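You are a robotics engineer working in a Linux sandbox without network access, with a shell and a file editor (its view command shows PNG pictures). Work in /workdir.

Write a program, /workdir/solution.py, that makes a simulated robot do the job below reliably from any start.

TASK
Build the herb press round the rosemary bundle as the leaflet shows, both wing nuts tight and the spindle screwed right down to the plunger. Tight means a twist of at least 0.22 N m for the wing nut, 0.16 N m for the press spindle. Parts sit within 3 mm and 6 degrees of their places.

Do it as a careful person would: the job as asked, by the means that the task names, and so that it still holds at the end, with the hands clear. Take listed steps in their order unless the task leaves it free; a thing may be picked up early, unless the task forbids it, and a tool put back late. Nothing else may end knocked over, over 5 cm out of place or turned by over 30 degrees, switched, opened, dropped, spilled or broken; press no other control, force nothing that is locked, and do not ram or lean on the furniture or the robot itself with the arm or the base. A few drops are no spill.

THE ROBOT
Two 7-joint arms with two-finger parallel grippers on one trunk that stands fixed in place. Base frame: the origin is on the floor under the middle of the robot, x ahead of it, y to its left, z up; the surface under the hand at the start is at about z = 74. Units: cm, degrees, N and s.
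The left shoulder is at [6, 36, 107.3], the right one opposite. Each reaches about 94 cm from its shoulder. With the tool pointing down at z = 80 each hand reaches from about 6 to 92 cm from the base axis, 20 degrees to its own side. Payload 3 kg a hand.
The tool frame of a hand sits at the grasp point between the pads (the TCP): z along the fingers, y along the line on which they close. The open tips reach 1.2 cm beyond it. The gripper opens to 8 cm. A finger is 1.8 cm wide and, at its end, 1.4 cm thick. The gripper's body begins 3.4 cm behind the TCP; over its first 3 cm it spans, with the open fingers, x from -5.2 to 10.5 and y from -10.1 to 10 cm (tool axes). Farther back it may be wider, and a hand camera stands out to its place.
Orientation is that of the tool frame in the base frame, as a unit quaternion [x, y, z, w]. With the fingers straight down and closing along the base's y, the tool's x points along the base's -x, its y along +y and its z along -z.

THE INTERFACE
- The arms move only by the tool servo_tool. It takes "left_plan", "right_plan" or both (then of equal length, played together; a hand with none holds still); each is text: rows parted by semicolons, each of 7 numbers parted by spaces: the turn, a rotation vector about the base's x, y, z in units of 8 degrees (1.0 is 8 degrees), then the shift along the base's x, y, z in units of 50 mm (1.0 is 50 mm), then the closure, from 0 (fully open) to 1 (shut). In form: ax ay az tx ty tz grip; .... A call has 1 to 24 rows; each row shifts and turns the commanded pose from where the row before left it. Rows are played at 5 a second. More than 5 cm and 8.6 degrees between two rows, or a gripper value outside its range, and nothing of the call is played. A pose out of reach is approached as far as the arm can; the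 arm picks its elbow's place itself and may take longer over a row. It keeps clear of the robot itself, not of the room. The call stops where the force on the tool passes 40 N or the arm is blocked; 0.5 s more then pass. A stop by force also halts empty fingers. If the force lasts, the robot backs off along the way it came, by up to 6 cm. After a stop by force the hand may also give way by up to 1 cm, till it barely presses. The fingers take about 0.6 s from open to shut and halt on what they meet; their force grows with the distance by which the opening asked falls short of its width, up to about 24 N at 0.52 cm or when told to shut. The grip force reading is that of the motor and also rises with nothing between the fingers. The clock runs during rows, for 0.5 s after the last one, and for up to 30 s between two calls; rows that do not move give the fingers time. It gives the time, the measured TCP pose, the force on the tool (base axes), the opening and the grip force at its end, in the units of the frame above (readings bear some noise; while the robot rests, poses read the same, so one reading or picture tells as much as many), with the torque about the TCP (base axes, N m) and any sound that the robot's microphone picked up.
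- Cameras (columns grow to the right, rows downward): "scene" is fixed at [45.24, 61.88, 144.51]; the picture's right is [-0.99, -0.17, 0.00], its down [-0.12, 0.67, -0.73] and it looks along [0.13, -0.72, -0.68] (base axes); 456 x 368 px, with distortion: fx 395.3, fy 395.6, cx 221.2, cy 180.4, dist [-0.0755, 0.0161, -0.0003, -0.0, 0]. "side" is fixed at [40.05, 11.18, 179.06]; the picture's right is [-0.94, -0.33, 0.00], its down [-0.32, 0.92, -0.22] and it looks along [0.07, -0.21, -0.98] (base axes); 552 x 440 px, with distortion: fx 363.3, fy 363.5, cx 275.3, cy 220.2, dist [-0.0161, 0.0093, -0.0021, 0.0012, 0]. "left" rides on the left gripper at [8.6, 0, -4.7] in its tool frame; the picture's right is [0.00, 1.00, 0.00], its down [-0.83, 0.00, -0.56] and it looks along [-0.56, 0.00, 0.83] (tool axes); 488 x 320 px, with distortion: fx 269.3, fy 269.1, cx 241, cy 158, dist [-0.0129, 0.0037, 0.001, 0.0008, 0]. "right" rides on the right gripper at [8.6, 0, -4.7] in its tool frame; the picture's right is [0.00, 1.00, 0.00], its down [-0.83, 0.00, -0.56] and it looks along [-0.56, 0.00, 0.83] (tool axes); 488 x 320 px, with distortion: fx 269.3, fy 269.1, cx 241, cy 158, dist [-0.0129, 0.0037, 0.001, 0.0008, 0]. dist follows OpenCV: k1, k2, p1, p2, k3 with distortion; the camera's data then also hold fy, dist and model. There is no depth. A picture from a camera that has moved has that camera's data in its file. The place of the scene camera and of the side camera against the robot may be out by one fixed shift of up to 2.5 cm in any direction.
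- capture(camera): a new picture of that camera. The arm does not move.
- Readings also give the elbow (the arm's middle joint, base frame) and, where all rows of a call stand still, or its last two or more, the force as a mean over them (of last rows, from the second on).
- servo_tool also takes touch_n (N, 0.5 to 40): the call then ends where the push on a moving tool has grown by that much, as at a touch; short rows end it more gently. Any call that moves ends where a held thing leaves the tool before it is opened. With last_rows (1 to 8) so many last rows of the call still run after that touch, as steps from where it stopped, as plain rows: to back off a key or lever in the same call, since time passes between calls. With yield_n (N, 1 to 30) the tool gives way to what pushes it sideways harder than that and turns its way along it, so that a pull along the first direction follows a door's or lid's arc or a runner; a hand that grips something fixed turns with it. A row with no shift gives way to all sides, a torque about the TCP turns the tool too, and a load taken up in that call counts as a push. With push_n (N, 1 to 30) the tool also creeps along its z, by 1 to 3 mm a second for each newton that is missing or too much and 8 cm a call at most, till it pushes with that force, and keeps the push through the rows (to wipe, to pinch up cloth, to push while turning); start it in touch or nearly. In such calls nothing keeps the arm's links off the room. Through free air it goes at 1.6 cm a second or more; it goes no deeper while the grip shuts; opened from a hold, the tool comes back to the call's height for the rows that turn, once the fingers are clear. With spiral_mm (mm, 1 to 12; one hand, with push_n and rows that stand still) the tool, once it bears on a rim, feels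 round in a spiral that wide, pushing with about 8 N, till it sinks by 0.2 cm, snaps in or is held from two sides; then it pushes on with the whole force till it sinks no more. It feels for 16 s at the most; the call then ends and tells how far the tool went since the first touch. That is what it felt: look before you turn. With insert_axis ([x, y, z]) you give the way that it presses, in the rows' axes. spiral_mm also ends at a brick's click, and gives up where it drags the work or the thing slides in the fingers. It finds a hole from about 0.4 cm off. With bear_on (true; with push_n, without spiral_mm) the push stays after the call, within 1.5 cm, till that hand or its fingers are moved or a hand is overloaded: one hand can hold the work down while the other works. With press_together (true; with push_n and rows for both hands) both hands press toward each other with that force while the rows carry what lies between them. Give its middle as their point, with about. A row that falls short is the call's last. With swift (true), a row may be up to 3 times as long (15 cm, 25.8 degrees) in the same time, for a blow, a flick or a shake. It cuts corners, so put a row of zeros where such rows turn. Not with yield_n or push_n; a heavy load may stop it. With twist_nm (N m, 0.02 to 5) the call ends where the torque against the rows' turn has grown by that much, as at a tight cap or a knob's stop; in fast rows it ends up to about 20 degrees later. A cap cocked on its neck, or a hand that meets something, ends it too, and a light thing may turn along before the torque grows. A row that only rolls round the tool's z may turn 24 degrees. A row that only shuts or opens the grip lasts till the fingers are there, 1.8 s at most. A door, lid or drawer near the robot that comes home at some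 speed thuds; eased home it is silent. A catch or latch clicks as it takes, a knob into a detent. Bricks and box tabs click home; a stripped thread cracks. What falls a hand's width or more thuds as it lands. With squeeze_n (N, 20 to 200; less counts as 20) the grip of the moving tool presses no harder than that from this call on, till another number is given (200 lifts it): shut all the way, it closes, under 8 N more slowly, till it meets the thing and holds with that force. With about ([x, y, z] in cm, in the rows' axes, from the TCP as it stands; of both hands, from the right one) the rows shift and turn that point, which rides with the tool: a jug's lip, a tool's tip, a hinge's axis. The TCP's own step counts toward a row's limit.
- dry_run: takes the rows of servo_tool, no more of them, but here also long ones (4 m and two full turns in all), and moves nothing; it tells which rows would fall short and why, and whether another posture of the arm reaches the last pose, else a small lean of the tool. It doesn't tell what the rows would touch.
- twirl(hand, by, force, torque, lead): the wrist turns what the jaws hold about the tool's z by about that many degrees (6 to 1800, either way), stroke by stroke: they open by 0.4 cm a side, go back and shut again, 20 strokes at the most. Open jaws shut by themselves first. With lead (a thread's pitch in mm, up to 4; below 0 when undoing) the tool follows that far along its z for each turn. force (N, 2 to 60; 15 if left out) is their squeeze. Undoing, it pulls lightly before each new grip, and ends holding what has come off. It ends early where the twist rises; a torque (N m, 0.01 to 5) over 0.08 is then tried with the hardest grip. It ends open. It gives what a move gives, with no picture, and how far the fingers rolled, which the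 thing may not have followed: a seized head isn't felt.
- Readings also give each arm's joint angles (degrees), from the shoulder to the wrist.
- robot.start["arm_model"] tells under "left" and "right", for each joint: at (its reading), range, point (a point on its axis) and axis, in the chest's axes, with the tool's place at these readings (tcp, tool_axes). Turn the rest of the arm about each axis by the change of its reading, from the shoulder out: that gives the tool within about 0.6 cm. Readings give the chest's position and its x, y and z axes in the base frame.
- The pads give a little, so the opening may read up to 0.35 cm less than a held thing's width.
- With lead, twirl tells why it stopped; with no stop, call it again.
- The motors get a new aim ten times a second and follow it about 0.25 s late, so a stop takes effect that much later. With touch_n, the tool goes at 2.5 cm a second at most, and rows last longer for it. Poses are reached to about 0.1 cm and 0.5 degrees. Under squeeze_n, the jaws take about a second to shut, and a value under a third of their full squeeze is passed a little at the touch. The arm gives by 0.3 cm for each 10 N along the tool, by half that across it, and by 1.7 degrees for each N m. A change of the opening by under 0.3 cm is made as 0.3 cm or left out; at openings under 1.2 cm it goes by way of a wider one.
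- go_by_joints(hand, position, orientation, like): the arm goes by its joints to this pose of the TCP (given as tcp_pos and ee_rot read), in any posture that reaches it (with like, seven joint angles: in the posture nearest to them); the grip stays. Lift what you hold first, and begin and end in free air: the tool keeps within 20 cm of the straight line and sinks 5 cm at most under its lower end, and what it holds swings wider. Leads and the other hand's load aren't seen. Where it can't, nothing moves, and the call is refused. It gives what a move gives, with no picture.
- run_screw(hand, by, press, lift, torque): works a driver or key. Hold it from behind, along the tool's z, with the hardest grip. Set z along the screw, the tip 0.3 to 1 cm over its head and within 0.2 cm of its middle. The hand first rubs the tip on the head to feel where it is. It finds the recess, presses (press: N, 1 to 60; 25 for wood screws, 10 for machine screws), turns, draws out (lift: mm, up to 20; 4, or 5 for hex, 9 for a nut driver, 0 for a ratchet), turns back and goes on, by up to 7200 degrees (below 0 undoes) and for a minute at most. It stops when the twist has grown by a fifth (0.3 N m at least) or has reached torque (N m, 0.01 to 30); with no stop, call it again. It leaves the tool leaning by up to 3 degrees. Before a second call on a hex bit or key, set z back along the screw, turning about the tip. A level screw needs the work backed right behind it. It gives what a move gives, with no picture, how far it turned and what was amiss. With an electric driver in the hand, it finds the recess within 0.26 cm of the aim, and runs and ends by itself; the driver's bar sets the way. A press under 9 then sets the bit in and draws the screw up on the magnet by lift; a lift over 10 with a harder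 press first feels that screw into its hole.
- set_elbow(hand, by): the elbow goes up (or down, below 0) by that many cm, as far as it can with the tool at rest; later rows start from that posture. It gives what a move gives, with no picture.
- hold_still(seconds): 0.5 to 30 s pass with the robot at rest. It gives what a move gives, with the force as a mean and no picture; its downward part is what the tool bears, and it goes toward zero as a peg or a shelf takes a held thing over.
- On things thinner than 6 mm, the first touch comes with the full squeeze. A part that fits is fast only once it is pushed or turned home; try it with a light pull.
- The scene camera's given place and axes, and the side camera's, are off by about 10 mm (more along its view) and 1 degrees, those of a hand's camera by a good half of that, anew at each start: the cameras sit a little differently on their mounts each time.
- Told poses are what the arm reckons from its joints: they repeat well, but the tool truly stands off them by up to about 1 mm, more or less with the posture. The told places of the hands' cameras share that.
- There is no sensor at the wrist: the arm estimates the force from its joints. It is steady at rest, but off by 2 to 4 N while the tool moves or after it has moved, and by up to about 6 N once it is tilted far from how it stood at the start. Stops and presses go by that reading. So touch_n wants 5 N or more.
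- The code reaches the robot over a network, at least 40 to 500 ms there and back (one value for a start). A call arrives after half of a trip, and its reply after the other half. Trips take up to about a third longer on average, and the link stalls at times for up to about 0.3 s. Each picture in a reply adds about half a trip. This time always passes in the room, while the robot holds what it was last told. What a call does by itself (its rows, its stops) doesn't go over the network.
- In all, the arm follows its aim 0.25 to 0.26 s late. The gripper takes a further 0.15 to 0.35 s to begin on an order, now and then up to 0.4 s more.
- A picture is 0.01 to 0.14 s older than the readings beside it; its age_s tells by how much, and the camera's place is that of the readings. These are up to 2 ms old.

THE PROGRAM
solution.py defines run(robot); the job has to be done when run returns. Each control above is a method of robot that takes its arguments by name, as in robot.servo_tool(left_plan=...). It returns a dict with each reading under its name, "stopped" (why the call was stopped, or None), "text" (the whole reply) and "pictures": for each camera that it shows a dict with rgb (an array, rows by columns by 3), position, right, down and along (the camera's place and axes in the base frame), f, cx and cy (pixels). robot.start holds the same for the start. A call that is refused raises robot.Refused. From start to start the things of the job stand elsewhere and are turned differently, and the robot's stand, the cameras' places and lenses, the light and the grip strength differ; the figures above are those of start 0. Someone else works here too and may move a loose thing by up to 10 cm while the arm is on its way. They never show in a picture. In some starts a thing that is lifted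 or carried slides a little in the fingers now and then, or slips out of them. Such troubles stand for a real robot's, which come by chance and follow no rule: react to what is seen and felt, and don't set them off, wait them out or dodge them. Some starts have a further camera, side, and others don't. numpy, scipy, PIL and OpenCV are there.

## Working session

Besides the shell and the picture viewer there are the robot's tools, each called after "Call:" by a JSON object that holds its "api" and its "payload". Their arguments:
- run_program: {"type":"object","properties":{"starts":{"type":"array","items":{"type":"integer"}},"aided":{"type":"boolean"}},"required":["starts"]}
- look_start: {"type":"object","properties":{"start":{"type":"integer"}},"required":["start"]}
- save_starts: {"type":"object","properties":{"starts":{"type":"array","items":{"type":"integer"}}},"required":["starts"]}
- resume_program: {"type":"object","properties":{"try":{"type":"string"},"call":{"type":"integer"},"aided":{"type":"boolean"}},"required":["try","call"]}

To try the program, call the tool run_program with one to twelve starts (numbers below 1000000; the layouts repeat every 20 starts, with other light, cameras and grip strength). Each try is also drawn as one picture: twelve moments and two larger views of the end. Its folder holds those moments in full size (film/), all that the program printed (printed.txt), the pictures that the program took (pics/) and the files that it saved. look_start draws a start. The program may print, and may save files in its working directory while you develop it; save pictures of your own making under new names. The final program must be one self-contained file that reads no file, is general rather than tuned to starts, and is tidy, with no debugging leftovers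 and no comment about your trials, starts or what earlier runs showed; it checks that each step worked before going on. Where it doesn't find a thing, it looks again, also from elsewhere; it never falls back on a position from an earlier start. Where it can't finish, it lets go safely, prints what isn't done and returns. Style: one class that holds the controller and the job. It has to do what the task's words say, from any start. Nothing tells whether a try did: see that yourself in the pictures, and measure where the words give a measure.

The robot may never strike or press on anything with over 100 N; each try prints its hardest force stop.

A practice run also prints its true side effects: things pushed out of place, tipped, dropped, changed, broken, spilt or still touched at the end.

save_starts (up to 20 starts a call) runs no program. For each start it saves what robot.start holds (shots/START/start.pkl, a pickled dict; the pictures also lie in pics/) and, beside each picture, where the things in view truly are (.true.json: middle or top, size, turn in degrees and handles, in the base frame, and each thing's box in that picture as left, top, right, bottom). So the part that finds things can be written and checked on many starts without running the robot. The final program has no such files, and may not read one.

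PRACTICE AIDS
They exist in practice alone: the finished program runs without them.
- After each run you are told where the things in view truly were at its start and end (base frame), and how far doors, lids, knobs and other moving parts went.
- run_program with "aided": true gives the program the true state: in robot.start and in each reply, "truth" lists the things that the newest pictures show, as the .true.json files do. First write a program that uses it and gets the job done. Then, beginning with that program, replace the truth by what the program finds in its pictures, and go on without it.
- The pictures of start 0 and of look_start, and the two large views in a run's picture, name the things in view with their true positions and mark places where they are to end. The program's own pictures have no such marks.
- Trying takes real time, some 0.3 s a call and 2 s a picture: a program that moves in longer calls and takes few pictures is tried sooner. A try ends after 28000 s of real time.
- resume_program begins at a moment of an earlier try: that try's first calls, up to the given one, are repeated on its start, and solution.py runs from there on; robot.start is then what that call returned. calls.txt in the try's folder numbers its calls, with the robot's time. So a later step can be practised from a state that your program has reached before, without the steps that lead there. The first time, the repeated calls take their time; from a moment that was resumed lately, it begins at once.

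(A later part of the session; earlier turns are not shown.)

```bash
cd /workdir && sed -n 420,780p src/40_press.py
```

```text
                break
        return [spot for _, spot in sorted(found, key=lambda pair: pair[0])[:4] if spot.yaws]

    def clear_spots(self, part, like):
        """Places on the boards with room round the part, turned like a pose and then about the upright, the best first."""
        points, turn, yaws, spots = self.scene(part).points, like[:3, :3], range(0, 360, 15), []
        tall = cKDTree(points[points[:, 2] > TABLE + BOARD + 0.2, :2])
        outline = part.cloud[thinned(len(part.cloud), 60)]
        for board in (self.part("left board"), self.part("right board")):
            stance = pose(turn=board.pose[:3, :3].T) @ pose([*(-turn @ part.middle)[:2], -(part.cloud @ turn[2]).min()], turn)
            spreads = np.array([apply(pose(turn=Z * yaw) @ stance, outline) for yaw in yaws])
            for at in grid((-10, -12, BOARD), (10, 12, BOARD), 2.5):
                room = tall.query(apply(board.pose, spreads + at)[..., :2], distance_upper_bound=5)[0].min(axis=1).clip(max=5)
                room *= (np.abs(spreads + at)[..., :2] < board.solids[0].outline.max(axis=0) - 0.3).all(axis=(1, 2))
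                free = [yaw for yaw, gap in zip(yaws, room) if gap > 1.5]
                if free:
                    far = np.linalg.norm(apply(board.pose, at) - centre(part)) / 5
                    spots.append((far - room.max(), place(board, at, 0.3, 0.3, yaws=free, snug=False, stance=stance)))
        return [spot for _, spot in sorted(spots, key=lambda pair: pair[0])]

    # Handling

    def grasp(self, part, way):
        """Looks at a part once more, goes down round it and closes the fingers; tells whether they hold it."""
        hand, grip, expected, part.pose = way.hand, way.grip, centre(part), part.pose @ way.flip
        self.take_turn(hand)
        self.closure[hand] = 1 - grip.opening / 8
        if not self.travel(hand, shifted(way.tool, 7 * way_out(way.tool))):
            return False
        if not self.confirm(part, self.look(hand)):
            part.score = 0
            return False
        if np.linalg.norm(centre(part) - expected) > 0.5:
            return False
        tool = grip_pose(part, grip, way.yaw, self.floors())
        self.move(hand, shifted(tool, 4.5 * way_out(tool)))
        self.move(hand, tool, 0.5, touch_n=9)
        if np.linalg.norm(self.aim[hand][:3, 3] - tool[:3, 3]) < 0.35:
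            self.set_jaws(hand, 0, squeeze_n=20 if part.kind == "bundle" else 200)
            if grip.widths[0] < self.width(hand) < grip.widths[1]:
                self.load = Record(part=part, hand=hand, grip=grip, held=inverse(tool) @ part.pose, taken=tool)
                return True
            self.set_jaws(hand, grip.opening)
        self.back_off(hand)
        self.setbacks[id(part), id(grip)] += 1
        part.score = 0
        return False

    def holding(self):
        """Tells whether the load is still in the fingers; if it isn't, its place is in doubt."""
        load = self.load
        if load and (self.width(load.hand) < load.grip.widths[0] or self.now[f"{load.hand}_finger_force"] < 6):
            load.part.pose, load.part.score, self.load = self.aim[load.hand] @ load.held, 0, None
        return self.load is not None

    def release(self):
        """Opens the fingers where they are and draws back; the part's place is then in doubt."""
        load, self.load = self.load, None
        self.set_jaws(load.hand, load.grip.opening)
        load.part.pose, load.part.score = self.aim[load.hand] @ load.held, 0
        self.back_off(load.hand)

    def pick(self, part, way):
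        """Takes a part and lifts it, unless it turns out to be fast; tells whether it is held."""
        if not self.grasp(part, way):
            return False
        self.back_off(way.hand, 6, touch_n=15)
        if self.holding() and self.now["stopped"]:
            self.move(way.hand, self.load.taken, 0.5, touch_n=20)
            self.release()
            self.setbacks[id(part), id(way.grip)] += 1
        if self.holding():
            self.measure_load(self.look(way.hand))
        return self.holding()

    def lower(self, hand, bottom, entry):
        """Goes straight down to just below a height or to a touch, slowly where one is expected."""
        start, heights = self.aim[hand], [self.aim[hand][2, 3]]
        while heights[-1] > bottom - 0.15:
            wary = min(abs(heights[-1] - entry), abs(heights[-1] - bottom)) < 0.8
            heights.append(max(heights[-1] - (0.15 if wary else 0.45), bottom - 0.15))
        self.play({hand: [shifted(start, Z * (z - start[2, 3])) for z in heights[1:]]}, touch_n=6)
        self.aim[hand] = shifted(start, Z * (self.measured(hand)[2, 3] - start[2, 3]))

    def insert(self, hand, tool, target, taps):
        """Lowers the load into its place, tapping round for the opening where it meets a rim; tells whether it went in."""
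        bottom, entry = tool[2, 3], tool[2, 3] - target.drop + target.entry
        enough = max(bottom + (0.25 if target.snug else 0.6), entry - 0.6)
        for aside in taps:
            self.move(hand, shifted(tool, aside + Z * (entry + 0.6 - bottom)), 0.4, touch_n=8)
            for _ in range(2):
                if self.holding() and not self.snagged() and self.aim[hand][2, 3] > bottom + 0.25:
                    self.lower(hand, bottom - (0.4 if target.thread else 0), entry)
            if not self.holding() or self.snagged() or not enough < self.aim[hand][2, 3] < entry + 0.4:
                break
        return self.holding() and self.aim[hand][2, 3] <= enough

    def feel_in(self, hand):
        """Presses the load down and circles with it till it sits in its hole."""
        still = plan_text([self.aim[hand]] * 4, self.closure[hand])
        self.call("servo_tool", **{f"{hand}_plan": still}, push_n=8, spiral_mm=4, insert_axis=[0, 0, -1])
        self.aim[hand] = self.measured(hand)

    def put(self, target):
        """Brings the load to a place and lowers it there; tells whether it arrived. The fingers stay shut."""
        hand, part, hover = self.load.hand, self.load.part, Z * (target.entry - target.drop + 2.5)
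        missed = []
        for attempt in range(4):
            ways = self.placements(hand, self.load.held, self.load.grip.opening, target, self.scene())
            ways.sort(key=lambda way: way.cost + 0.6 * sum(abs(wrap(way.yaw - yaw)) < 40 for yaw in missed))
            way = next((way for way in ways[:6] if self.in_reach(hand, shifted(way.tool, hover), way.tool)), None)
            if not way:
                return False
            arrived = self.travel(hand, shifted(way.tool, hover))
            view = self.look(hand)
            if not self.holding() or not (self.measure_load(view) or self.load.grip.rough):
                return False
            self.follow_press([view])
            if attempt and target.mate.mate:
                self.confirm(target.mate, view)
            tool = goal_pose(target, way.yaw, target.drop) @ inverse(self.load.held)
            if arrived and np.linalg.norm(tool[:3, 3] - way.tool[:3, 3]) < 1.8 and np.linalg.norm(turn_between(tool, way.tool)) < 8:
                self.move(hand, shifted(tool, hover), 0.6)
                if self.insert(hand, tool, target, TAPS[:5 if attempt and target.snug else 1]):
                    part.pose, part.views = goal_pose(target, way.yaw), []
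                    if target.thread is SPINDLE_THREAD:
                        self.feel_in(hand)
                    return True
                if not self.holding():
                    return False
                missed.append(way.yaw)
                self.move(hand, shifted(self.aim[hand], Z * max(tool[2, 3] + hover[2] - self.aim[hand][2, 3], 1)), 1.0)
        return False

    def let_go(self, target):
        """Opens the fingers, draws back and looks whether the part has stayed."""
        hand, part = self.load.hand, self.load.part
        self.set_jaws(hand, target.opening or self.load.grip.opening)
        self.load = None
        self.back_off(hand)
        self.closure[hand] = 0.0
        self.set_jaws(hand, 8)
        view = self.look(hand)
        self.follow_press([view])
        part.score = float(self.confirm(part, view) and (not target.snug or self.is_at(part, target)))

    def set_down(self, target=None):
        """Puts the load down: at a stopover on the way to a place, else on a clear spot as it hangs, else by touch alone."""
        hand, part = self.load.hand, self.load.part
        part.pose = shifted(self.load.taken, (self.aim[hand] - self.load.taken)[:3, 3]) @ self.load.held
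        spots = self.lying_spots(part, part.pose) + self.clear_spots(part, part.pose)[:3]
        for spot in [*(self.stopovers(part, target) if target and not self.load.grip.rough else []), *spots]:
            if self.holding() and self.put(spot):
                self.let_go(spot)
        if self.holding():
            spot = goal_pose(spots[0])[:3, 3] if spots else centre(self.part(f"{hand} board"))
            self.travel(hand, hand_down(spot + Z * (2 * part.radius + 2), swing_twist(self.aim[hand])[1]))
            self.lower(hand, spot[2] + 1.4, spot[2] + 2.5)
            self.release()

    def make_room(self, part):
        """For a part that no hand can get at: has it looked at again, and from the second time on moves a neighbour away."""
        part.score = 0
        self.setbacks[id(part)] += 1
        if self.setbacks[id(part)] > 5:
            raise RuntimeError(f"no hand can get at the {part.kind}")
        neighbours = [other for other in self.loose() if other is not part and self.setbacks[id(part)] > 1]
        for other in sorted(neighbours, key=lambda other: np.linalg.norm(centre(other) - centre(part)) - other.radius)[:2]:
            way = self.plan(other, self.pickups(other), None)
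            if way and self.pick(other, way):
                self.set_down()
                return

    def is_at(self, part, target):
        """Tells whether a part sits in its place; one on a thread may still lean, or may have gone down some way."""
        goal = goal_pose(target)
        aside, above = np.linalg.norm((centre(part) - apply(goal, part.middle))[:2]), (part.pose - goal)[2, 3]
        lean = angle_between(part.pose[:3, 2], Z)
        if target.thread:
            return aside < 0.6 and lean < 15 and -0.4 - target.thread.depth < above < 0.5
        askew = min(abs(wrap(bearing(part.pose[:, 0]) - bearing(goal[:, 0]) - yaw)) for yaw in target.yaws)
        return aside < 0.3 and lean < 5 and -0.4 < above < 0.3 and askew < 8

    def carry(self, part, target):
        """Takes a part to its place, or to a stopover where it can't go there at once."""
        pickups = self.pickups(part)
        plans = ((goal, self.plan(part, pickups, goal)) for goal in chain([target], self.stopovers(part, target), [None]))
        goal, way = next((plan for plan in plans if plan[1]), (None, None))
        if not way:
            self.make_room(part)
        elif self.pick(part, way) and goal and self.put(goal):
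            if goal.thread is not NUT_THREAD:
                self.let_go(goal)
        elif self.holding():
            self.set_down(target)

    def install(self, part, target):
        """Works on a part until it sits in its place, and is seated and tight if it has a thread."""
        tight, depth = not target.thread, target.thread.depth if target.thread else 0
        for _ in range(14):
            if not self.load:
                self.clear_doubts()
            if part.score < SURE and not self.find(part):
                raise RuntimeError(f"the {part.kind} can't be found")
            goal = goal_pose(target, above=-depth)
            if not self.is_at(part, target):
                self.carry(part, target)
            elif not tight or (part.pose - goal)[2, 3] > 0.3:
                tight = self.screw_down(part, target)
            else:
                part.mate = target.mate
                self.set_upright(part, goal[2, 3])
                off = (goal - part.pose)[:3, 3] * [1, 1, 0]
                part.pose = shifted(part.pose, unit(off) * min(np.linalg.norm(off), 0.12))
                return
        raise RuntimeError(f"the {part.kind} won't go into its place")

    def stroke(self, thread, angle, step, **options):
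        """Turns the load clockwise by an angle, or to where the wrist's range ends; tells whether nothing stopped it."""
        hand, part = self.load.hand, self.load.part
        start, axis = self.aim[hand], part.pose[:3, 3]
        angle = np.clip(wrist_roll(hand, start)[0] + ROLL - 5, 0, angle)
        angles = np.linspace(0, angle, int(angle / step) + 2)[1:]
        self.play({hand: [shifted(turned(start, -Z * a, axis), -Z * 1.3 * thread.pitch * a / 360) for a in angles]}, **options)
        angle = wrist_roll(hand, start)[0] - wrist_roll(hand, self.aim[hand])[0]
        part.pose = shifted(part.pose, -Z * thread.pitch * angle / 360)
        return not self.now["stopped"]

    def wrench(self, hand):
        """The force on a hand, and the torque about the upright."""
        return np.array([*self.now[f"{hand}_ft_force"], self.now[f"{hand}_moment"][2]])

    def screw_down(self, part, target):
        """Screws a part down, stroke by stroke; tells whether it has borne well over the twist asked."""
        thread, seated, tight = target.thread, goal_pose(target)[2, 3] - target.thread.depth, False
        if not self.load:
            way = self.plan(part, [way for way in self.pickups(part) if way.grip.lean == 0], None)
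            if not way or not self.grasp(part, way):
                return False
        hand, height = self.load.hand, self.load.grip.tool[2, 3]
        self.move(hand, hand_down(part.pose[:3, 3] + Z * height, swing_twist(self.aim[hand])[1]), 0.3)
        idle = self.wrench(hand)
        for count in range(int(3 * thread.depth / thread.pitch) + 8):
            fast = count > 0 and part.pose[2, 3] - seated > 0.7 * thread.pitch + 0.1 + 0.1 * thread.depth
            if not self.stroke(thread, 360, 20 if fast else 8, twist_nm=0.55 if fast else thread.torque + 0.2):
                for _ in range(9):
                    self.stroke(thread, 3.5, 8)
                    if (self.wrench(hand) - idle)[3] > thread.torque + 0.25:
                        break
            if not self.holding():
                break
            strained = self.wrench(hand)
            self.set_jaws(hand, thread.opening)
            strain = strained - self.wrench(hand)
            tight = strain[3] > thread.torque + 0.12
            if tight:
                break
            part.pose = shifted(part.pose, [*np.clip(0.012 * strain[:2], -0.15, 0.15), max(seated - part.pose[2, 3], 0)])
            roll, yaw = wrist_roll(hand, self.aim[hand])
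            back = 0 if roll > 45 - ROLL else (ROLL - roll) // thread.flats * thread.flats
            level = hand_down(part.pose[:3, 3] + Z * height, yaw)
            self.play({hand: [level] + [turned(level, Z * a, level[:3, 3]) for a in np.linspace(0, back, int(back / 23) + 2)[1:]]})
            idle = self.wrench(hand)
            self.set_jaws(hand, 0)
        self.set_jaws(hand, thread.opening)
        self.load, part.score = None, 0
        self.back_off(hand)
        return tight

    def wanted_shift(self):
        """The best free slide of the base: the left hand has to reach its middle, the right one both rods and the last parts.

        The ring and the rods stay behind the boards' front, and so well over the table.
        """
        base, scene = self.part("base"), self.scene(self.part("base"))
        spots = [("left", base.pose[:3, 3])] + [("right", apply(base.pose, X * x)) for x in (-ROD_SPREAD, ROD_SPREAD)]
        front = min(apply(board.pose, board.cloud)[:, 0].min() for board in self.others(base) if board.kind in FLOORS)
        plate, *works = (apply(base.pose, s.points)[:, 0].min() - front for s in base.solids)
        bar = apply(base.pose, np.outer(np.linspace(-9, 9, 7), X))
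        late = np.array([centre(part) for part in self.parts if part.kind in ("nut", "spindle", "crossbar")])

        def drawback(shift):
            excess = max(np.linalg.norm((spot + shift - SHOULDER[hand])[:2]) for hand, spot in spots) - 77
            crowding = 14 - np.linalg.norm(late[:, None] - bar - shift, axis=2).min()
            return 4 * max(excess, 0) + 1.5 * max(crowding, 0) + 0.5 * max(-3 - plate - shift[0], 0) + np.linalg.norm(shift)

        nearest = gaps(base.boxes[:1], base.pose, scene)[:-1]
        for shift in sorted(grid((-20, -10, 0), (0, 10, 0), 1), key=drawback):
            path = [shifted(base.pose, shift * share) for share in np.linspace(0, 1, 6)[1:]]
            if min(works) + shift[0] > -1.5 or shift[0] == 0:
                if all((gaps(base.boxes[:1], at, scene)[:-1] >= np.minimum(nearest - 0.01, 1.0)).all() for at in path):
                    return shift
        return np.zeros(3)

    def bring_base_near(self):
        """Slides the base, pinched by its ring, to where both hands can work on it."""
        base = self.part("base")
        for _ in range(4):
            self.clear_doubts()
            shift, scene = self.wanted_shift(), self.scene(base)
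            if np.linalg.norm(shift) < 1.5:
                return
            shift = shift + unit(shift)
            ways = [way for way in self.pickups(base)
                    if all(np.isfinite(pose_cost(way.hand, shifted(way.tool, shift * share), 2, scene)) for share in (0.33, 0.66, 1))]
            way = self.plan(base, ways, None)
            if way and self.grasp(base, way):
                hand, start = way.hand, self.aim[way.hand]
                self.play({hand: [shifted(start, Z * 0.1)] + leg(hand, shifted(start, Z * 0.1), shifted(start, shift + Z * 0.1), 0.8)})
                base.pose, base.score, self.load = shifted(base.pose, (self.aim[hand] - start)[:3, 3] * [1, 1, 0]), 0, None
                self.set_jaws(hand, 2)
                self.back_off(hand)

    # The job

    def places(self):
        """Where the parts go, in the leaflet's order."""
        base, part, rods = self.part("base"), self.part, (-ROD_SPREAD, ROD_SPREAD)
        return [place(base, (0, 0, 1.6), entry=0.5),
                place(part("pan"), (0, 0, 0.4), entry=1.1, drop=0.3, opening=6.5),
                place(part("disc"), (0, 0, 1.2), entry=0.9, opening=6.6),
                place(part("tube"), (0, 0, 0), entry=6, drop=3.7),
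                place(part("tube"), (0, 0, 5), entry=1, drop=0.1),
                *[place(base, (x, 0, 1.6), entry=13.4, drop=1.8) for x in rods],
                place(base, (0, 0, 12.6), entry=2.4, yaws=BOTH_WAYS),
                *[place(base, (x, 0, 14.8), entry=0.2, thread=NUT_THREAD) for x in rods],
                place(part("crossbar"), (0, 0, 1.6), entry=0.2, thread=SPINDLE_THREAD)]

    def build(self):
        self.first_look()
        self.bring_base_near()
        for kind, target in zip(ORDER, self.places()):
            loose = [part for part in self.loose() if part.kind == kind]
            self.install(max(loose, key=lambda part: part.score + 0.2 * part.pose[2, 2]), target)
            self.undone.pop(0)

    def finish(self):
        """Puts any load down and takes both hands away."""
        if self.holding():
            self.set_down()
        for hand in HANDS:
            self.travel(hand, PARKED[hand])


def run(robot):
    press = HerbPress(robot)
    for stage in (press.build, press.finish):
        try:
            stage()
        except Exception as trouble:
            print(f"Stopped: {trouble}.")
    if press.undone:
        print(f"Not fitted: {', '.join(press.undone)}.")
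    else:
        print("The press is built, with both wing nuts and the spindle tight.")
```

```bash
cd /workdir && cat src/10_head.py src/25_parts.py src/38_plan.py
```

```text
"""Builds the herb press round the rosemary bundle, in the order of its leaflet.

Lengths are in cm and angles in degrees. Poses are 4 x 4 matrices in the robot's base frame,
unless a name says that they are relative to the tool or to the press.
"""
from collections import Counter
from contextlib import suppress
from itertools import chain, combinations, product
from types import SimpleNamespace as Record

import cv2
import numpy as np
from scipy.optimize import least_squares
from scipy.spatial import cKDTree
from scipy.spatial.transform import Rotation

HANDS = ("left", "right")
X, Y, Z = np.eye(3)
inverse = np.linalg.inv


def changed(record, **changes):
    return Record(**{**vars(record), **changes})


def unit(v):
    v = np.asarray(v, float)
    return v / np.maximum(np.linalg.norm(v, axis=-1, keepdims=True), 1e-9)


def pose(at=(0, 0, 0), turn=(0, 0, 0)):
    """The pose at a point, turned by a rotation vector or a rotation matrix."""
    turn = np.asarray(turn, float)
    out = np.eye(4)
    out[:3, :3] = turn if turn.ndim == 2 else cv2.Rodrigues(np.radians(turn))[0]
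    out[:3, 3] = at
    return out


def frame(at, z, x):
    """The pose at a point with the given z axis and its x axis as near to x as can be."""
    z = unit(z)
    x = unit(x - z * np.dot(x, z))
    return pose(at, np.column_stack([x, np.cross(z, x), z]))


def apply(a, points):
    return np.asarray(points, float) @ a[:3, :3].T + a[:3, 3]


def shifted(a, by):
    return pose(a[:3, 3] + by, a[:3, :3])


def turned(a, turn, about):
    """The pose turned about a point by a rotation vector."""
    return pose(about, turn) @ pose(-np.asarray(about, float)) @ a


def turn_between(a, b):
    return Rotation.from_matrix(b[:3, :3] @ a[:3, :3].T).as_rotvec(degrees=True)


def heading(angle):
    angle = np.radians(angle)
    return np.stack([np.cos(angle), np.sin(angle), np.zeros_like(angle)], axis=-1)


def bearing(v):
    return np.degrees(np.arctan2(v[1], v[0]))


def angle_between(u, v):
    return np.degrees(np.arccos(np.clip(np.dot(unit(u), unit(v)), -1, 1)))


def wrap(angle, period=360.0):
    return (angle + period / 2) % period - period / 2


def hand_down(at, yaw=0.0):
    """The tool pointing down; at yaw 0 its camera is on the robot's side."""
    return frame(at, -Z, -heading(yaw))


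def leaning(tool):
    return angle_between(tool[:3, 2], -Z)


def swing_twist(tool):
    """Splits a tool's orientation into its lean from straight down and its yaw."""
    lean = unit(np.cross(-Z, tool[:3, 2])) * leaning(tool)
    return lean, bearing(-(pose(turn=-lean) @ tool)[:3, 0])


def wing(turn):
    outline = [(0.7, 0.12), (1.36, 0.39), (1.95, 1.35), (1.71, 2.18), (1.13, 2.1), (0.7, 1.0)]
    return solid("glinting", outline, -0.18, 0.18, place=pose(turn=Z * turn) @ pose(turn=X * 90), gap=0.15)


def knob(radius, z0, z1):
    outline = np.stack([circle(radius, 6, 30 + aside) for aside in (-4, 4)], axis=1).reshape(-1, 2)
    return solid("black", outline, z0, z1, gap=0.2)


def pair(colour, radius, z0, z1, gap):
    return [solid(colour, radius, z0, z1, place=pose(X * x), gap=gap) for x in (-ROD_SPREAD, ROD_SPREAD)]


TABLE = 74.0
BOARD = 0.8
ROD_SPREAD = 7.8
SHAPES = {
    "base": [solid("teal", rounded_box(10, 6.4, 1.5), 0, 1.45, gap=0.5), solid("teal", 5.8, 1.45, 2.25, 5.17, gap=0.5),
             *pair("steel", 0.4, 1.45, 14.9, 0.4)],
    "pan": [solid("mirroring", 5.1, 0, 3.2, 4.8, gap=0.4), solid("steel", 4.8, 0, 0.4, gap=0.6), solid("steel", 0.4, 0.4, 1.4)],
    "disc": [solid("white", 3.0, 0, 2.1, 2.55), solid("white", 2.55, 0, 1.2, 0.43)],
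    "tube": [solid("mirroring", 2.5, 0, 6, 2.23)],
    "bundle": [solid("green", 2.02, 0.5, 4.5), solid("green", 1.57, 0, 5)],
    "plunger": [solid("red", 2.12, 0, 0.78), solid("red", 0.88, 0.78, 3.4)],
    "sleeve": [solid("black", 0.93, 0, 11, 0.57)],
    "crossbar": [solid("brown", rounded_box(9.5, 1.6, 0.55), 0, 1.4, 0.6), solid("brass", 1.3, 1.4, 1.8, 0.72, gap=0.2),
                 *pair("black", 0.43, 1.35, 1.4, 0.2)],
    "nut": [solid("glinting", 0.84, 0, 1.2, 0.42, gap=0.15), wing(0), wing(180)],
    "spindle": [solid("glinting", 0.55, 0, 6.55, gap=0.2), knob(2.28, 6.55, 7.91), knob(1.98, 7.91, 8.2)],
    "left board": [solid("wood", rounded_box(13.5, 15.5, 0.05), 0, 0.8, gap=1.0)],
    "right board": [solid("wood", rounded_box(13.5, 15.5, 0.05), 0, 0.8, gap=1.0),
                    solid("wood", rounded_box(1.8, 1.8, 0.05), 0.8, 4.3, 0.6, pose([8, 3, 0]), gap=0.8),
                    *[solid("wood", 0.35, 0.8, 3.0, place=pose([x, 7, 0]), gap=1.0) for x in (-9, -2)]],
}
COLOURS = {
    "teal": [(-0.39, -0.05, -0.7), (0.17, 0.17, 0.7)],
    "wood": [(0.2, 0.34, -0.4), (0.08, 0.13, 0.45)],
    "green": [(0.06, 0.33, -0.56), (0.07, 0.14, 0.5)],
    "red": [(0.9, 0.16, -0.9), (0.33, 0.3, 0.7)],
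    "brown": [(0.3, 0.3, -1.15), (0.12, 0.2, 0.35)],
    "brass": [(0.23, 0.68, -0.74), (0.12, 0.18, 0.55)],
    "black": [(0.04, 0.05, -1.45), (0.14, 0.2, 0.5)],
    "steel": [(0.02, 0.04, -0.35), (0.1, 0.16, 0.8)],
    "white": [(0.0, 0.03, -0.1), (0.08, 0.13, 0.55)],
}




SIDE = {"left": 1, "right": -1}
SHOULDER = {hand: np.array([6, 36 * side, 107.3]) for hand, side in SIDE.items()}
REACH, ROLL = 71.5, 140
HAND_BOXES = np.array([[(-2.1, -10.2, -10.3), (2.1, 10.2, -3.4)], [(-5.2, -1.8, -8.3), (-2.1, 1.8, -4.5)],
                       [(2.1, -1.6, -10.3), (11, 1.6, -4.5)], [(-3, -6, -10.3), (3, 6, -7)],
                       [(-4.4, -4.4, -16), (4.4, 4.4, -10.3)], [(-3.6, -9, -16), (3.6, 9, -10.3)], [(-6, -6, -27), (6, 6, -16)]])
ARM_BOXES = np.array([[(-5, -4.6, -4.6), (12.5, 4.6, 4.6)], [(-4, -4, -28), (11, 4, -4.6)]])
BOX_CORNERS = grid((0, 0, 0), (1, 1, 1), 1)


def wrist_roll(hand, tool):
    """About how far the last joint stands from the middle of its range, and the yaw that belongs to this reading."""
    lean, yaw = swing_twist(tool)
    azimuth = bearing(tool[:3, 3] - SHOULDER[hand])
    middle = azimuth - 45 * SIDE[hand] - 0.7 * lean @ heading(azimuth)
    return wrap(yaw - middle), middle + wrap(yaw - middle)


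def outward(hand, tool):
    """The level line from the shoulder to the tool."""
    return (tool[:3, 3] - SHOULDER[hand]) * [1, 1, 0]


def wrist_pose(hand, tool):
    """About where the wrist is while the elbow is up, with z along the forearm and x to the side on which that bulges."""
    forearm, axis = unit(unit(outward(hand, tool)) - 0.7 * Z), tool[:3, 2]
    ahead = unit(forearm - axis * (forearm @ axis))
    return frame(tool[:3, 3] - 20.7 * axis - 8.8 * ahead, forearm, SIDE[hand] * np.cross(axis, ahead))


def stretch(hand, tool):
    return np.linalg.norm(wrist_pose(hand, tool)[:3, 3] - SHOULDER[hand])


def leg(hand, start, goal, step=4.5, turn=8.0, count=1):
    """The poses from a start to a goal, in even steps, that keep the wrist's roll within its range."""
    ends = np.array([[*tool[:3, 3], *swing_twist(tool)[0], wrist_roll(hand, tool)[1]] for tool in (start, goal)])
    change = ends[1] - ends[0]
    count = max(count, np.linalg.norm(change[:3]) / step, (np.linalg.norm(change[3:6]) + abs(change[6])) / turn)
    return [pose(v[:3], v[3:6]) @ hand_down((0, 0, 0), v[6]) for v in np.linspace(*ends, int(np.ceil(count)) + 1)[1:]]


def route(hand, stops, *steps):
    return [tool for start, goal in zip(stops, stops[1:]) for tool in leg(hand, start, goal, *steps)]


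def plan_text(poses, closure):
    """The rows that lead from each pose to the next."""
    rows = [[*turn_between(a, b) / 8, *(b[:3, 3] - a[:3, 3]) / 5, closure] for a, b in zip(poses, poses[1:])]
    return ";".join(" ".join(f"{value:.5f}" for value in row) for row in rows)


def camera_pose(eye, target, right=None):
    """The tool's pose with its camera at a point and looking at another."""
    along = unit(np.subtract(target, eye))
    return frame(eye, along, np.cross(Z, along) if right is None else right) @ inverse(CAMERA)


def way_out(tool):
    """The direction in which fingers slide off what they held: upward, or backward if the tool lies flat."""
    across = tool[:3, 1]
    return unit(Z - across * across[2]) if tool[2, 2] < -0.5 else unit(0.1 * Z - tool[:3, 2])


def gaps(boxes, at, scene):
    """How near boxes at a pose come to each thing of a scene, and last to the ground."""
    corners = apply(at, (boxes[:, :1] + BOX_CORNERS * (boxes[:, 1:] - boxes[:, :1])).reshape(-1, 3))
    near = ((scene.points > corners.min(axis=0) - 3) & (scene.points < corners.max(axis=0) + 3)).all(axis=1)
    beyond = np.abs(apply(inverse(at), scene.points[near])[:, None] - boxes.mean(axis=1)) - (boxes[:, 1] - boxes[:, 0]) / 2
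    out = np.full(scene.owners[-1] + 1, 3.0)
    np.minimum.at(out, scene.owners[near], np.linalg.norm(np.maximum(beyond, 0), axis=2).min(axis=1))
    return np.append(out, (corners[:, 2] - ground(corners, scene.floors)).min())


def pose_cost(hand, tool, opening, scene):
    """How awkward a pose is for a hand, and the way out of it; infinite where it is out of reach or touches."""
    ends, line = (tool, shifted(tool, 7 * way_out(tool))), outward(hand, tool)
    roll, reach = wrist_roll(hand, tool)[0], max(stretch(hand, end) for end in ends)
    forward = swing_twist(tool)[0] @ np.cross(unit(line), Z)
    if abs(roll) > ROLL or reach > REACH or tool[2, 2] > 0.1 or forward > max(np.linalg.norm(line) - 35, 25):
        return np.inf
    arm = min(gaps(ARM_BOXES, wrist_pose(hand, end), scene).min() for end in ends)
    if arm < 1:
        return np.inf
    cost = 0.5 * (roll / ROLL) ** 4 + np.interp(reach, (66, 68, 70, REACH), (0, 0.1, 0.4, 4)) + max(forward - 15, 0) / 15 + 3 - arm
    cost += 10 * sum(np.linalg.norm((snag - tool)[:3, 3]) < 10 and angle_between(snag[:3, 2], tool[:3, 2]) < 15
                     for snag in scene.snags)
    for boxes, least, ample in ((HAND_BOXES, 0.4, 2.5), (finger_boxes(opening), 0.02, 0.9)):
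        gap = gaps(boxes, tool, scene)
        if gap.min() > least:
            shifts = [out * way_out(tool) + up * Z for out, up in ((1.2, 0), (2.5, 0), (5, 0), (7, 2.5), (7, 7), (7, 11))]
            gap = np.min([gap] + [gaps(boxes, shifted(tool, shift), scene) for shift in shifts], axis=0)
        if gap.min() <= least:
            return np.inf
        cost += (ample * np.maximum(1 - gap[:-1] / ample, 0) ** 2 + 4 * np.maximum(least + 0.33 - gap[:-1], 0)).sum()
    return cost


def grips(at, opening, widths, leans, yaws=range(0, 360, 15), cost=0.0, nudge=np.eye(4), low=False, rough=False):
    """Ways to take a part: the tool at a point of it, leaning about the line of closing, at any of the yaws about its axis.

    A low grip is made with the fingertips at the ground; after a rough one the part has to be put down and taken anew.
    """
    return [Record(tool=pose(at, Y * lean) @ hand_down((0, 0, 0)) @ nudge, opening=opening, widths=widths, yaws=yaws,
                   lean=lean, cost=cost + abs(lean) / 50, low=low, rough=rough) for lean in leans]


def flips(part):
    """The turns that leave a part as it is: a lying one with two like ends may be raised by either."""
    alike = part.kind in ("tube", "bundle", "sleeve") and part.pose[2, 2] < 0.7
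    return [turned(np.eye(4), X * angle, part.middle) for angle in BOTH_WAYS[:1 + alike]]


def grip_frame(part):
    """The part's pose; if it lies, it is rolled about its axis till its y axis is level."""
    axis = part.pose[:3, 2]
    return part.pose if axis[2] > 0.7 else frame(part.pose[:3, 3], axis, Z)


def grip_pose(part, grip, yaw, floors):
    """The tool's pose for a grip; for a low grip the fingertips are brought down to what the part lies on."""
    tool = grip_frame(part) @ pose(turn=Z * yaw) @ grip.tool
    if grip.low:
        tips = apply(tool, [(x, y * (grip.opening / 2 + 1.42), 1.2) for x in (-0.9, 0.9) for y in (-1, 1)])
        lowest, level = apply(part.pose, part.cloud)[:, 2].min(), ground(tips, floors)
        level = level if lowest < TABLE + 2 else lowest + 0.1
        tool = shifted(tool, Z * min(0.03 - (tips[:, 2] - level).min(), 1.1))
    return tool


BOTH_WAYS = (0, 180)
SLIGHT = (0, 12, -12, 24, -24)
STEEP = (40, -40, 55, -55, 70, -70, 90, -90)
RAISING_GRIPS = {"nut": grips((0, 0, 1.4), 5.6, (1.3, 4.2), (70,), (0,), low=True)[0],
                 "sleeve": grips((0, 0, 8), 4.6, (1.5, 2.1), (90,), (0,), low=True)[0],
                 "spindle": grips((0, 0, 4.6), 3.6, (0.7, 1.25), (75,), (0,), nudge=pose(-Z * 0.5))[0]}
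GRIPS = {
    "base": [grip for flip in BOTH_WAYS for grip in
             grips((0, 5.5, 2.87), 2.0, (0.4, 1.0), SLIGHT, [*range(-30, 31, 15), *range(150, 211, 15)], nudge=pose(turn=Z * flip))],
    "pan": [grip for flip in BOTH_WAYS for grip in grips((0, 4.95, 2.2), 2.6, (0.12, 0.8), SLIGHT, nudge=pose(turn=Z * flip))],
    "disc": grips((0, 0, 2.2), 7.8, (5.5, 6.2), SLIGHT[:3]) + grips((0, 0, 2.6), 7.8, (5.5, 6.2), SLIGHT[1:], cost=0.3),
    "tube": grips((0, 0, 4.6), 7.6, (4.5, 5.2), SLIGHT + STEEP),
    "bundle": grips((0, 0, 3.9), 6.8, (3.5, 4.3), SLIGHT + STEEP),
    "plunger": grips((0, 0, 2.6), 4.8, (1.4, 2.0), SLIGHT) + grips((0, 0, 2.7), 4.0, (1.4, 2.0), STEEP),
    "sleeve": grips((0, 0, 9.2), 4.6, (1.5, 2.1), SLIGHT)
    + [grip for height in (8, 9.5, 6.5) for opening in (4.6, 3.0) for grip in
       grips((0, 0, height), opening, (1.5, 2.1), (70, -70, 90, -90), (0, 180, 30, -30, 150, 210),
             abs(height - 8) / 3 + (4.6 - opening) / 3, low=True)],
    "crossbar": grips((0, 0, 1.4), 6.0, (2.9, 3.4), SLIGHT[:3], BOTH_WAYS)
    + grips((0, 0, 1.8), 4.4, (2.9, 3.4), SLIGHT[:3], BOTH_WAYS, cost=1)
    + [grip for roll in (15, -15, 30, -30) for grip in
       grips((0, 0, 1.0), 5.0, (1.2, 3.8), SLIGHT[:3], BOTH_WAYS, 2 + abs(roll) / 30, pose(turn=X * roll), low=True, rough=True)],
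    "nut": grips((0, 0, 1.55), 4.0, (1.3, 1.85), (0,), BOTH_WAYS)
    + grips((0, 0, 1.3), 5.0, (0.2, 4.2), SLIGHT, range(0, 360, 30), 2.5, low=True, rough=True)
    + [RAISING_GRIPS["nut"]] + grips((0, 0, 1.4), 5.6, (1.3, 4.2), (90, -90, 106, -106, 123, -123), BOTH_WAYS, low=True)
    + [grip for skew in (0, -20, 20, -45, 45, -70, 70, -90, 90) for aside in (0, -0.5, 0.5) for grip in
       grips((0, 0, 1.2), 5.2 - abs(skew) / 75, (0.2, 4.2), (90, -90, 123, -123), BOTH_WAYS, 2 + abs(skew) / 40 + abs(aside),
             pose(X * aside, Z * skew), low=True, rough=True)],
    "spindle": grips((0, 0, 7.6), 6.6, (3.7, 4.7), (0,), range(0, 360, 60))
    + [grip for height in (4.6, 3.6, 2.6) for opening in (3.6, 2.2) for back in (0, 0.5) for side in (1, -1) for grip in
       grips((0, 0, height), opening, (0.7, 1.25), (75 * side, 90 * side), (90 - 90 * side,),
             (4.6 - height) / 4 + (3.6 - opening) / 5 + back, pose(-Z * back), rough=side < 0)]
    + grips((0, 0, 7.4), 6.0, (3.7, 4.7), (90, -90, 75, -75), BOTH_WAYS, 2, pose(-Z * 0.3), rough=True)
    + [grip for skew in (-90, 90) for grip in
       grips((0, 0, 7.4), 3.0, (1.2, 2.0), (90, -90), BOTH_WAYS, 2, pose(-Z * 1.9, Z * skew), rough=True)]
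    + grips((0, 0, 1.0), 2.4, (0.7, 1.25), (75, -75), BOTH_WAYS, 3, low=True, rough=True),
}


def place(mate, at, entry=0.0, drop=0.0, opening=None, yaws=range(0, 360, 15), snug=True, stance=np.eye(4), thread=None):
    """A place on another part. The first touch may come `entry` above it, and the part is let go `drop` above it."""
    return Record(mate=mate, offset=pose(at), entry=entry, drop=drop, opening=opening, yaws=yaws, snug=snug, stance=stance,
                  thread=thread)


def goal_pose(target, yaw=0.0, above=0.0):
    return target.mate.pose @ target.offset @ pose(Z * above, Z * yaw) @ target.stance


NUT_THREAD = Record(pitch=0.14, depth=0.8, flats=180, opening=5.2, torque=0.22)
SPINDLE_THREAD = Record(pitch=0.5, depth=2.5, flats=60, opening=5.8, torque=0.16)
ORDER = ("pan", "disc", "tube", "bundle", "plunger", "sleeve", "sleeve", "crossbar", "nut", "nut", "spindle")
TAPS = 0.15 * np.array([0 * X, X, -X, Y, -Y])
PARKED = {hand: hand_down([45, 48 * side, 104]) for hand, side in SIDE.items()}
WORK_AREA = ((38, -62), (92, 58))
SURVEY = [((44, 26, 112), (64, 28), None), ((58, 50, 108), (66, 28), None), ((72, 44, 113), (74, 36), -Y),
          ((76, 22, 113), (74, 16), -Y), ((66, 22, 104), (68, -2), None), ((44, 16, 108), (64, 0), None),
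          ((56, 8, 108), (70, 30), None)]
SURVEY_ORDER = {"left": (0, 1, 2, 3, 4, 5, 6), "right": (6, 5, 4, 1, 2, 3, 0)}
```

```bash
cd /workdir && cat src/30_vision.py | sed -n 1,260p
```

```text
CAMERA = frame([8.6, 0, -4.7], [-0.5625, 0, 0.8268], Y)


def finger_boxes(width):
    """The two fingers at an opening, as low and high corners of boxes in the tool's frame."""
    links = [(0.9, 0, 1.42, -0.7, 1.2), (1.0, 0.2, 2.0, -2.0, -0.7), (1.1, 0.3, 2.65, -3.4, -2.0)]
    return np.sort([[(-half, side * (width / 2 + inner), z0), (half, side * (width / 2 + outer), z1)]
                    for half, inner, outer, z0, z1 in links for side in (-1, 1)], axis=1)


def pad_edges():
    """The tip and side edges of the open pads, in the tool's frame: points and tangents."""
    tips = [(0.9, side * y, 0.984) for side in (-1, 1) for y in np.linspace(4.2, 4.75, 6)]
    sides = [(0.9, side * 4.947, z) for side in (-1, 1) for z in np.linspace(-0.4, 0.8, 7)]
    return np.array(tips + sides), np.array([Y] * len(tips) + [Z] * len(sides))


def make_view(picture, hand, width):
    """A hand camera's picture, with the pose of the tool that took it."""
    axes = np.column_stack([picture["right"], picture["down"], picture["along"]])
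    told = pose(picture["position"], Rotation.from_matrix(axes).as_matrix())
    image = cv2.GaussianBlur(picture["rgb"].astype(np.float32), (0, 0), 0.7)
    return Record(hand=hand, tool=told @ inverse(CAMERA), eye=told, width=width, image=image,
                  fingers=[block(*box.T.ravel()) for box in finger_boxes(width)],
                  focal=np.array([picture["f"], picture.get("fy", picture["f"])]),
                  centre=np.array([picture["cx"], picture["cy"]]), dist=np.array(picture.get("dist", np.zeros(5)), float))


def rays(view, pixels):
    """The directions of pixels in the camera's frame."""
    matrix = np.array([[view.focal[0], 0, view.centre[0]], [0, view.focal[1], view.centre[1]], [0, 0, 1]])
    flat = cv2.undistortPoints(np.asarray(pixels, float)[:, None], matrix, view.dist)[:, 0]
    return unit(np.column_stack([flat, np.ones(len(flat))]))


def features(view):
    """Rays and descriptors of the distinct spots in a picture, without those on the fingers."""
    grey = cv2.normalize(view.image.mean(axis=2), None, 0, 255, cv2.NORM_MINMAX).astype(np.uint8)
    spots, codes = cv2.SIFT_create(700, contrastThreshold=0.015, enable_precise_upscale=True).detectAndCompute(grey, None)
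    if len(spots) < 2:
        return Record(rays=np.zeros((0, 3)), codes=np.zeros((0, 128)), sizes=np.zeros(0))
    ways = rays(view, [spot.pt for spot in spots])
    free = ~hidden(view.fingers, apply(CAMERA, 30 * ways), CAMERA[:3, 3], grow=1.0)
    return Record(rays=ways[free], codes=np.sqrt(codes / codes.sum(axis=1, keepdims=True))[free],
                  sizes=np.array([spot.size for spot in spots])[free])


def skew_error(a, b, baseline):
    """By how many pixels two rays from the ends of a baseline miss each other."""
    across_a, across_b = np.cross(baseline, a), np.cross(baseline, b)
    return 270 * (across_a * b).sum(axis=-1) / np.sqrt((across_a ** 2).sum(axis=-1) + (across_b ** 2).sum(axis=-1) + 1e-9)


def ray_depths(a, b, gap):
    """How far along two rays, whose starts lie a gap apart, they come nearest."""
    cosine, along_a, along_b = (a * b).sum(axis=-1), (a * gap).sum(axis=-1), (b * gap).sum(axis=-1)
    sine2 = np.maximum(1 - cosine ** 2, 1e-9)
    return (along_a - cosine * along_b) / sine2, (cosine * along_a - along_b) / sine2


def pair_features(views, found, mount, band, ratio):
    """The spots that two views share: the views' numbers, the rays and the spot's size."""
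    pairs = []
    for i, j in combinations(range(len(views)), 2):
        one, other = views[i].tool @ mount, views[j].tool @ mount
        gap = other[:3, 3] - one[:3, 3]
        if np.linalg.norm(gap) < 5 or min(len(found[i].rays), len(found[j].rays)) < 2:
            continue
        unlike = np.sqrt(np.maximum(2 - 2 * found[i].codes @ found[j].codes.T, 0))
        p, q = np.nonzero(unlike < 0.62)
        a, b = found[i].rays[p] @ one[:3, :3].T, found[j].rays[q] @ other[:3, :3].T
        possible = (np.abs(skew_error(a, b, unit(gap))) < band) & (np.min(ray_depths(a, b, gap), axis=0) > 10)
        table = np.full(unlike.shape, 0.62)
        table[p[possible], q[possible]] = unlike[p[possible], q[possible]]
        best, second = np.partition(table, 1, axis=1)[:, :2].T
        partner = table.argmin(axis=1)
        for k in np.nonzero((best < ratio * second) & (table.argmin(axis=0)[partner] == np.arange(len(best))))[0]:
            pairs.append((i, j, found[i].rays[k], found[j].rays[partner[k]], max(found[i].sizes[k], found[j].sizes[partner[k]])))
    return [np.array(column) for column in zip(*pairs)]


def calibrate(views):
    """Finds how a camera sits on its hand, and the points in space that its views share."""
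    found = [features(view) for view in views]
    tools = np.array([view.tool for view in views])
    change = np.zeros(6)

    def lines(trial):
        eyes = tools @ CAMERA @ pose(trial[:3], trial[3:])
        return (np.einsum("nij,nj->ni", eyes[first, :3, :3], a), np.einsum("nij,nj->ni", eyes[second, :3, :3], b),
                eyes[first, :3, 3], eyes[second, :3, 3] - eyes[first, :3, 3])

    def misses(trial):
        u, v, _, gap = lines(trial)
        return np.concatenate([skew_error(u, v, unit(gap)) / np.sqrt(1 + (sizes / 5) ** 2), 0.5 * trial])

    for band, ratio, scales in ((14, 0.72, (3, 1)), (2.5, 0.85, (1, 0.4))):
        pairs = pair_features(views, found, CAMERA @ pose(change[:3], change[3:]), band, ratio)
        if not pairs:
            return CAMERA, np.zeros((0, 3))
        first, second, a, b, sizes = pairs
        for scale in scales:
            change = least_squares(misses, change, loss="cauchy", f_scale=scale, max_nfev=20).x
    u, v, start, gap = lines(change)
    sharp = (np.abs(misses(change)[:-6]) < 0.7) & ((u * v).sum(axis=1) < 0.985)
    return CAMERA @ pose(change[:3], change[3:]), (start + u * ray_depths(u, v, gap)[0][:, None])[sharp]


def make_part(kind, at, solids=None):
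    """A part at a pose. Its views are those that show it there; its mate is the part that it is mounted on."""
    solids = solids or SHAPES[kind]
    points = np.vstack([s.points for s in solids])
    middle = (points.min(axis=0) + points.max(axis=0)) / 2
    standing = solids[1:] if kind in FLOORS else solids
    return Record(kind=kind, solids=solids, pose=at, middle=middle, radius=np.linalg.norm(points - middle, axis=1).max(),
                  cloud=np.vstack([points] + [s.skin for s in standing]), score=0.0, views=[], mate=None,
                  boxes=np.array([[s.points.min(axis=0), s.points.max(axis=0)] for s in solids]))


def joined(parts):
    """Several parts as one, in the frame of the first."""
    solids = []
    for part in parts:
        at = inverse(parts[0].pose) @ part.pose
        solids += [changed(s, place=at @ s.place, back=inverse(at @ s.place), skin=apply(at, s.skin), points=apply(at, s.points),
                           tangents=s.tangents @ at[:3, :3].T) for s in part.solids]
    return make_part(parts[0].kind, parts[0].pose, solids)


def centre(part):
    return apply(part.pose, part.middle)


def in_sight(view, points, others=()):
    """Tells which points of the base frame the picture shows, with the fingers and other parts in the way."""
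    eye = view.eye[:3, 3]
    pixels, depth = project(view, points)
    seen = (depth > 3) & (pixels > 3).all(axis=1) & (pixels < np.array(view.image.shape[1::-1]) - 4).all(axis=1)
    if not seen.any():
        return seen
    back = inverse(view.tool)
    seen[seen] = ~hidden(view.fingers, apply(back, points[seen]), apply(back, eye), grow=0.15)
    for other in others:
        gap, way = centre(other) - eye, points - eye
        share = np.clip(way @ gap / (way ** 2).sum(axis=1), 0, 1)
        near = seen & (np.linalg.norm(way * share[:, None] - gap, axis=1) < other.radius)
        if near.any():
            back = inverse(other.pose)
            seen[near] = ~hidden(other.solids, apply(back, points[near]), apply(back, eye), grow=-0.03)
    return seen


def visible_edges(view, part, others):
    """The part's edge points that a view shows, and their tangents, in the part's frame."""
    points, tangents = contour(part.solids, apply(inverse(part.pose), view.eye[:3, 3]))
    world = apply(part.pose, points)
    broadside = np.abs((unit(world - view.eye[:3, 3]) * (tangents @ part.pose[:3, :3].T)).sum(axis=1)) < 0.92
    seen = broadside & in_sight(view, world, [other for other in others if other is not part])
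    return points[seen], tangents[seen]


def match_edges(view, at, points, tangents, reach):
    """Looks across each edge point of a part at a pose for the picture's edge within some pixels, more from near by."""
    world = apply(at, points)
    pixels, depth = project(view, world)
    zoom = np.clip(24 / depth.mean(), 1, 2.2)
    reach = reach * zoom
    along = unit(project(view, world + 0.02 * tangents @ at[:3, :3].T)[0] - pixels)
    across = along @ [[0, 1], [-1, 0]]
    steps = np.arange(-int(4 * reach) - 4, int(4 * reach) + 5) / 2
    line = pixels[:, None] + across[:, None] * steps[:, None]
    before, middle, after = (sample(view.image, line + along[:, None] * k) for k in (-1.2, 0, 1.2))
    profile = (before + middle + after) / 3
    slope = np.linalg.norm(profile[:, 2:] - profile[:, :-2], axis=2)
    drift = np.linalg.norm(after - before, axis=2)[:, 2:-2] / 2.4
    strength = np.maximum(slope[:, 1:-1] - drift, 0) / (profile[:, 2:-2].mean(axis=2) + 25)
    peaks = (slope[:, 1:-1] >= slope[:, :-2]) & (slope[:, 1:-1] > slope[:, 2:])
    merit = peaks * np.sqrt(strength) * np.exp(-0.5 * (steps[2:-2] / reach) ** 2)
    row, k = np.arange(len(points)), merit.argmax(axis=1)
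    low, top, high = slope[row, k], slope[row, k + 1], slope[row, k + 2]
    offset = steps[k + 2] + 0.25 * np.clip((low - high) / np.minimum(low - 2 * top + high, -1e-9), -2, 2)
    weight = peaks[row, k] * strength[row, k] ** 2 / (strength[row, k] ** 2 + 0.04 ** 2)
    pull = np.stack([((project(view, world + 0.01 * axis)[0] - pixels) * across).sum(axis=1) / 0.01 for axis in np.eye(3)], axis=1)
    return Record(world=world, pixels=pixels, offset=offset, pull=pull, weight=weight,
                  trust=weight / (1 + (offset / (0.6 * reach)) ** 2) / (0.7 * reach) ** 2,
                  met=weight * np.exp(-0.5 * (offset / (0.9 * zoom)) ** 2))


def levers(match, axes):
    """How a shift and a turn in the given axes move each matched point across its edge."""
    pull = match.pull @ axes[:3, :3]
    return np.hstack([pull, np.radians(np.cross(apply(inverse(axes), match.world), pull))])


def fit_pose(part, views, slack, others=(), axes=None, reaches=(4, 3, 2, 1.5, 1, 1)):
    """Moves a part onto its edges in the views, held by a slack in each of six ways; returns the share of edges met."""
    axes = pose(centre(part)) if axes is None else axes
    stiffness, moved, matches = 1 / np.square(slack), np.zeros(6), []
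    for count, reach in enumerate(reaches):
        if count % 3 == 0:
            edges = [(view, *visible_edges(view, part, others)) for view in views]
        matches = [match_edges(view, part.pose, points, tangents, reach) for view, points, tangents in edges if len(points)]
        system, force = np.diag(stiffness), -stiffness * moved
        for match in matches:
            rows = levers(match, axes)
            system += rows.T @ (rows * match.trust[:, None])
            force += rows.T @ (match.trust * match.offset)
        step = np.linalg.solve(system, force)
        moved += step
        part.pose = axes @ pose(step[:3], step[3:]) @ inverse(axes) @ part.pose
    met = np.concatenate([np.zeros(0)] + [match.met for match in matches])
    return met.sum() / max(len(met), 25)


def fit_mounts(parts, views, mounts, reaches=(2.5, 2, 1.5, 1.5, 1, 1, 1)):
    """Adjusts the cameras' mounts together with the parts' poses until all views agree."""
    size = 6 * (len(parts) + len(HANDS))
    stiffness = 1 / np.square(np.concatenate([[1, 1, 1, 10, 10, 10]] * len(parts) + [[0.3] * 6] * len(HANDS)))
    edges = [(view, k, *visible_edges(view, part, parts)) for view in views for k, part in enumerate(parts)]
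    for reach in reaches:
        system, force = np.diag(stiffness), np.zeros(size)
        for view, k, points, tangents in edges:
            if len(points):
                match = match_edges(view, parts[k].pose, points, tangents, reach)
                rows = np.hstack([levers(match, pose(centre(parts[k]))), -levers(match, view.eye)])
                cells = np.concatenate([6 * k + np.arange(6), 6 * (len(parts) + HANDS.index(view.hand)) + np.arange(6)])
                system[np.ix_(cells, cells)] += rows.T @ (rows * match.trust[:, None])
                force[cells] += rows.T @ (match.trust * match.offset)
        for view in views:
            if view.width > 7.9:
                match = match_edges(view, view.tool, *pad_edges(), reach)
                rows, weights = -levers(match, view.eye), 4 * match.trust
                cells = 6 * (len(parts) + HANDS.index(view.hand)) + np.arange(6)
                system[np.ix_(cells, cells)] += rows.T @ (rows * weights[:, None])
                force[cells] += rows.T @ (weights * match.offset)
        steps = np.linalg.solve(system, force).reshape(-1, 6)
        for part, step in zip(parts, steps):
            part.pose = shifted(turned(part.pose, step[3:], centre(part)), step[:3])
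        for hand, step in zip(HANDS, steps[len(parts):]):
            mounts[hand] = mounts[hand] @ pose(step[:3], step[3:])
        for view in views:
            view.eye = view.tool @ mounts[view.hand]


def table_white(views):
    """The colour in which a camera shows the bare table."""
    grid = np.array([(x, y, TABLE) for x in np.arange(45, 92, 2.0) for y in np.arange(-56, 57, 2.0)])
    colours = np.vstack([sample(view.image, project(view, grid[None])[0])[0][in_sight(view, grid)] for view in views])
    return np.median(colours[colours[:, 2] >= np.percentile(colours[:, 2], 65)], axis=0)


def tints(colours, white):
    """Redness, yellowness and brightness against the table's white, all as logarithms."""
    red, green, blue = np.moveaxis(np.log(np.maximum(colours, 0) / white + 0.06), -1, 0)
    return np.stack([red - green, green - blue, (red + green + blue) / 3], axis=-1)
```

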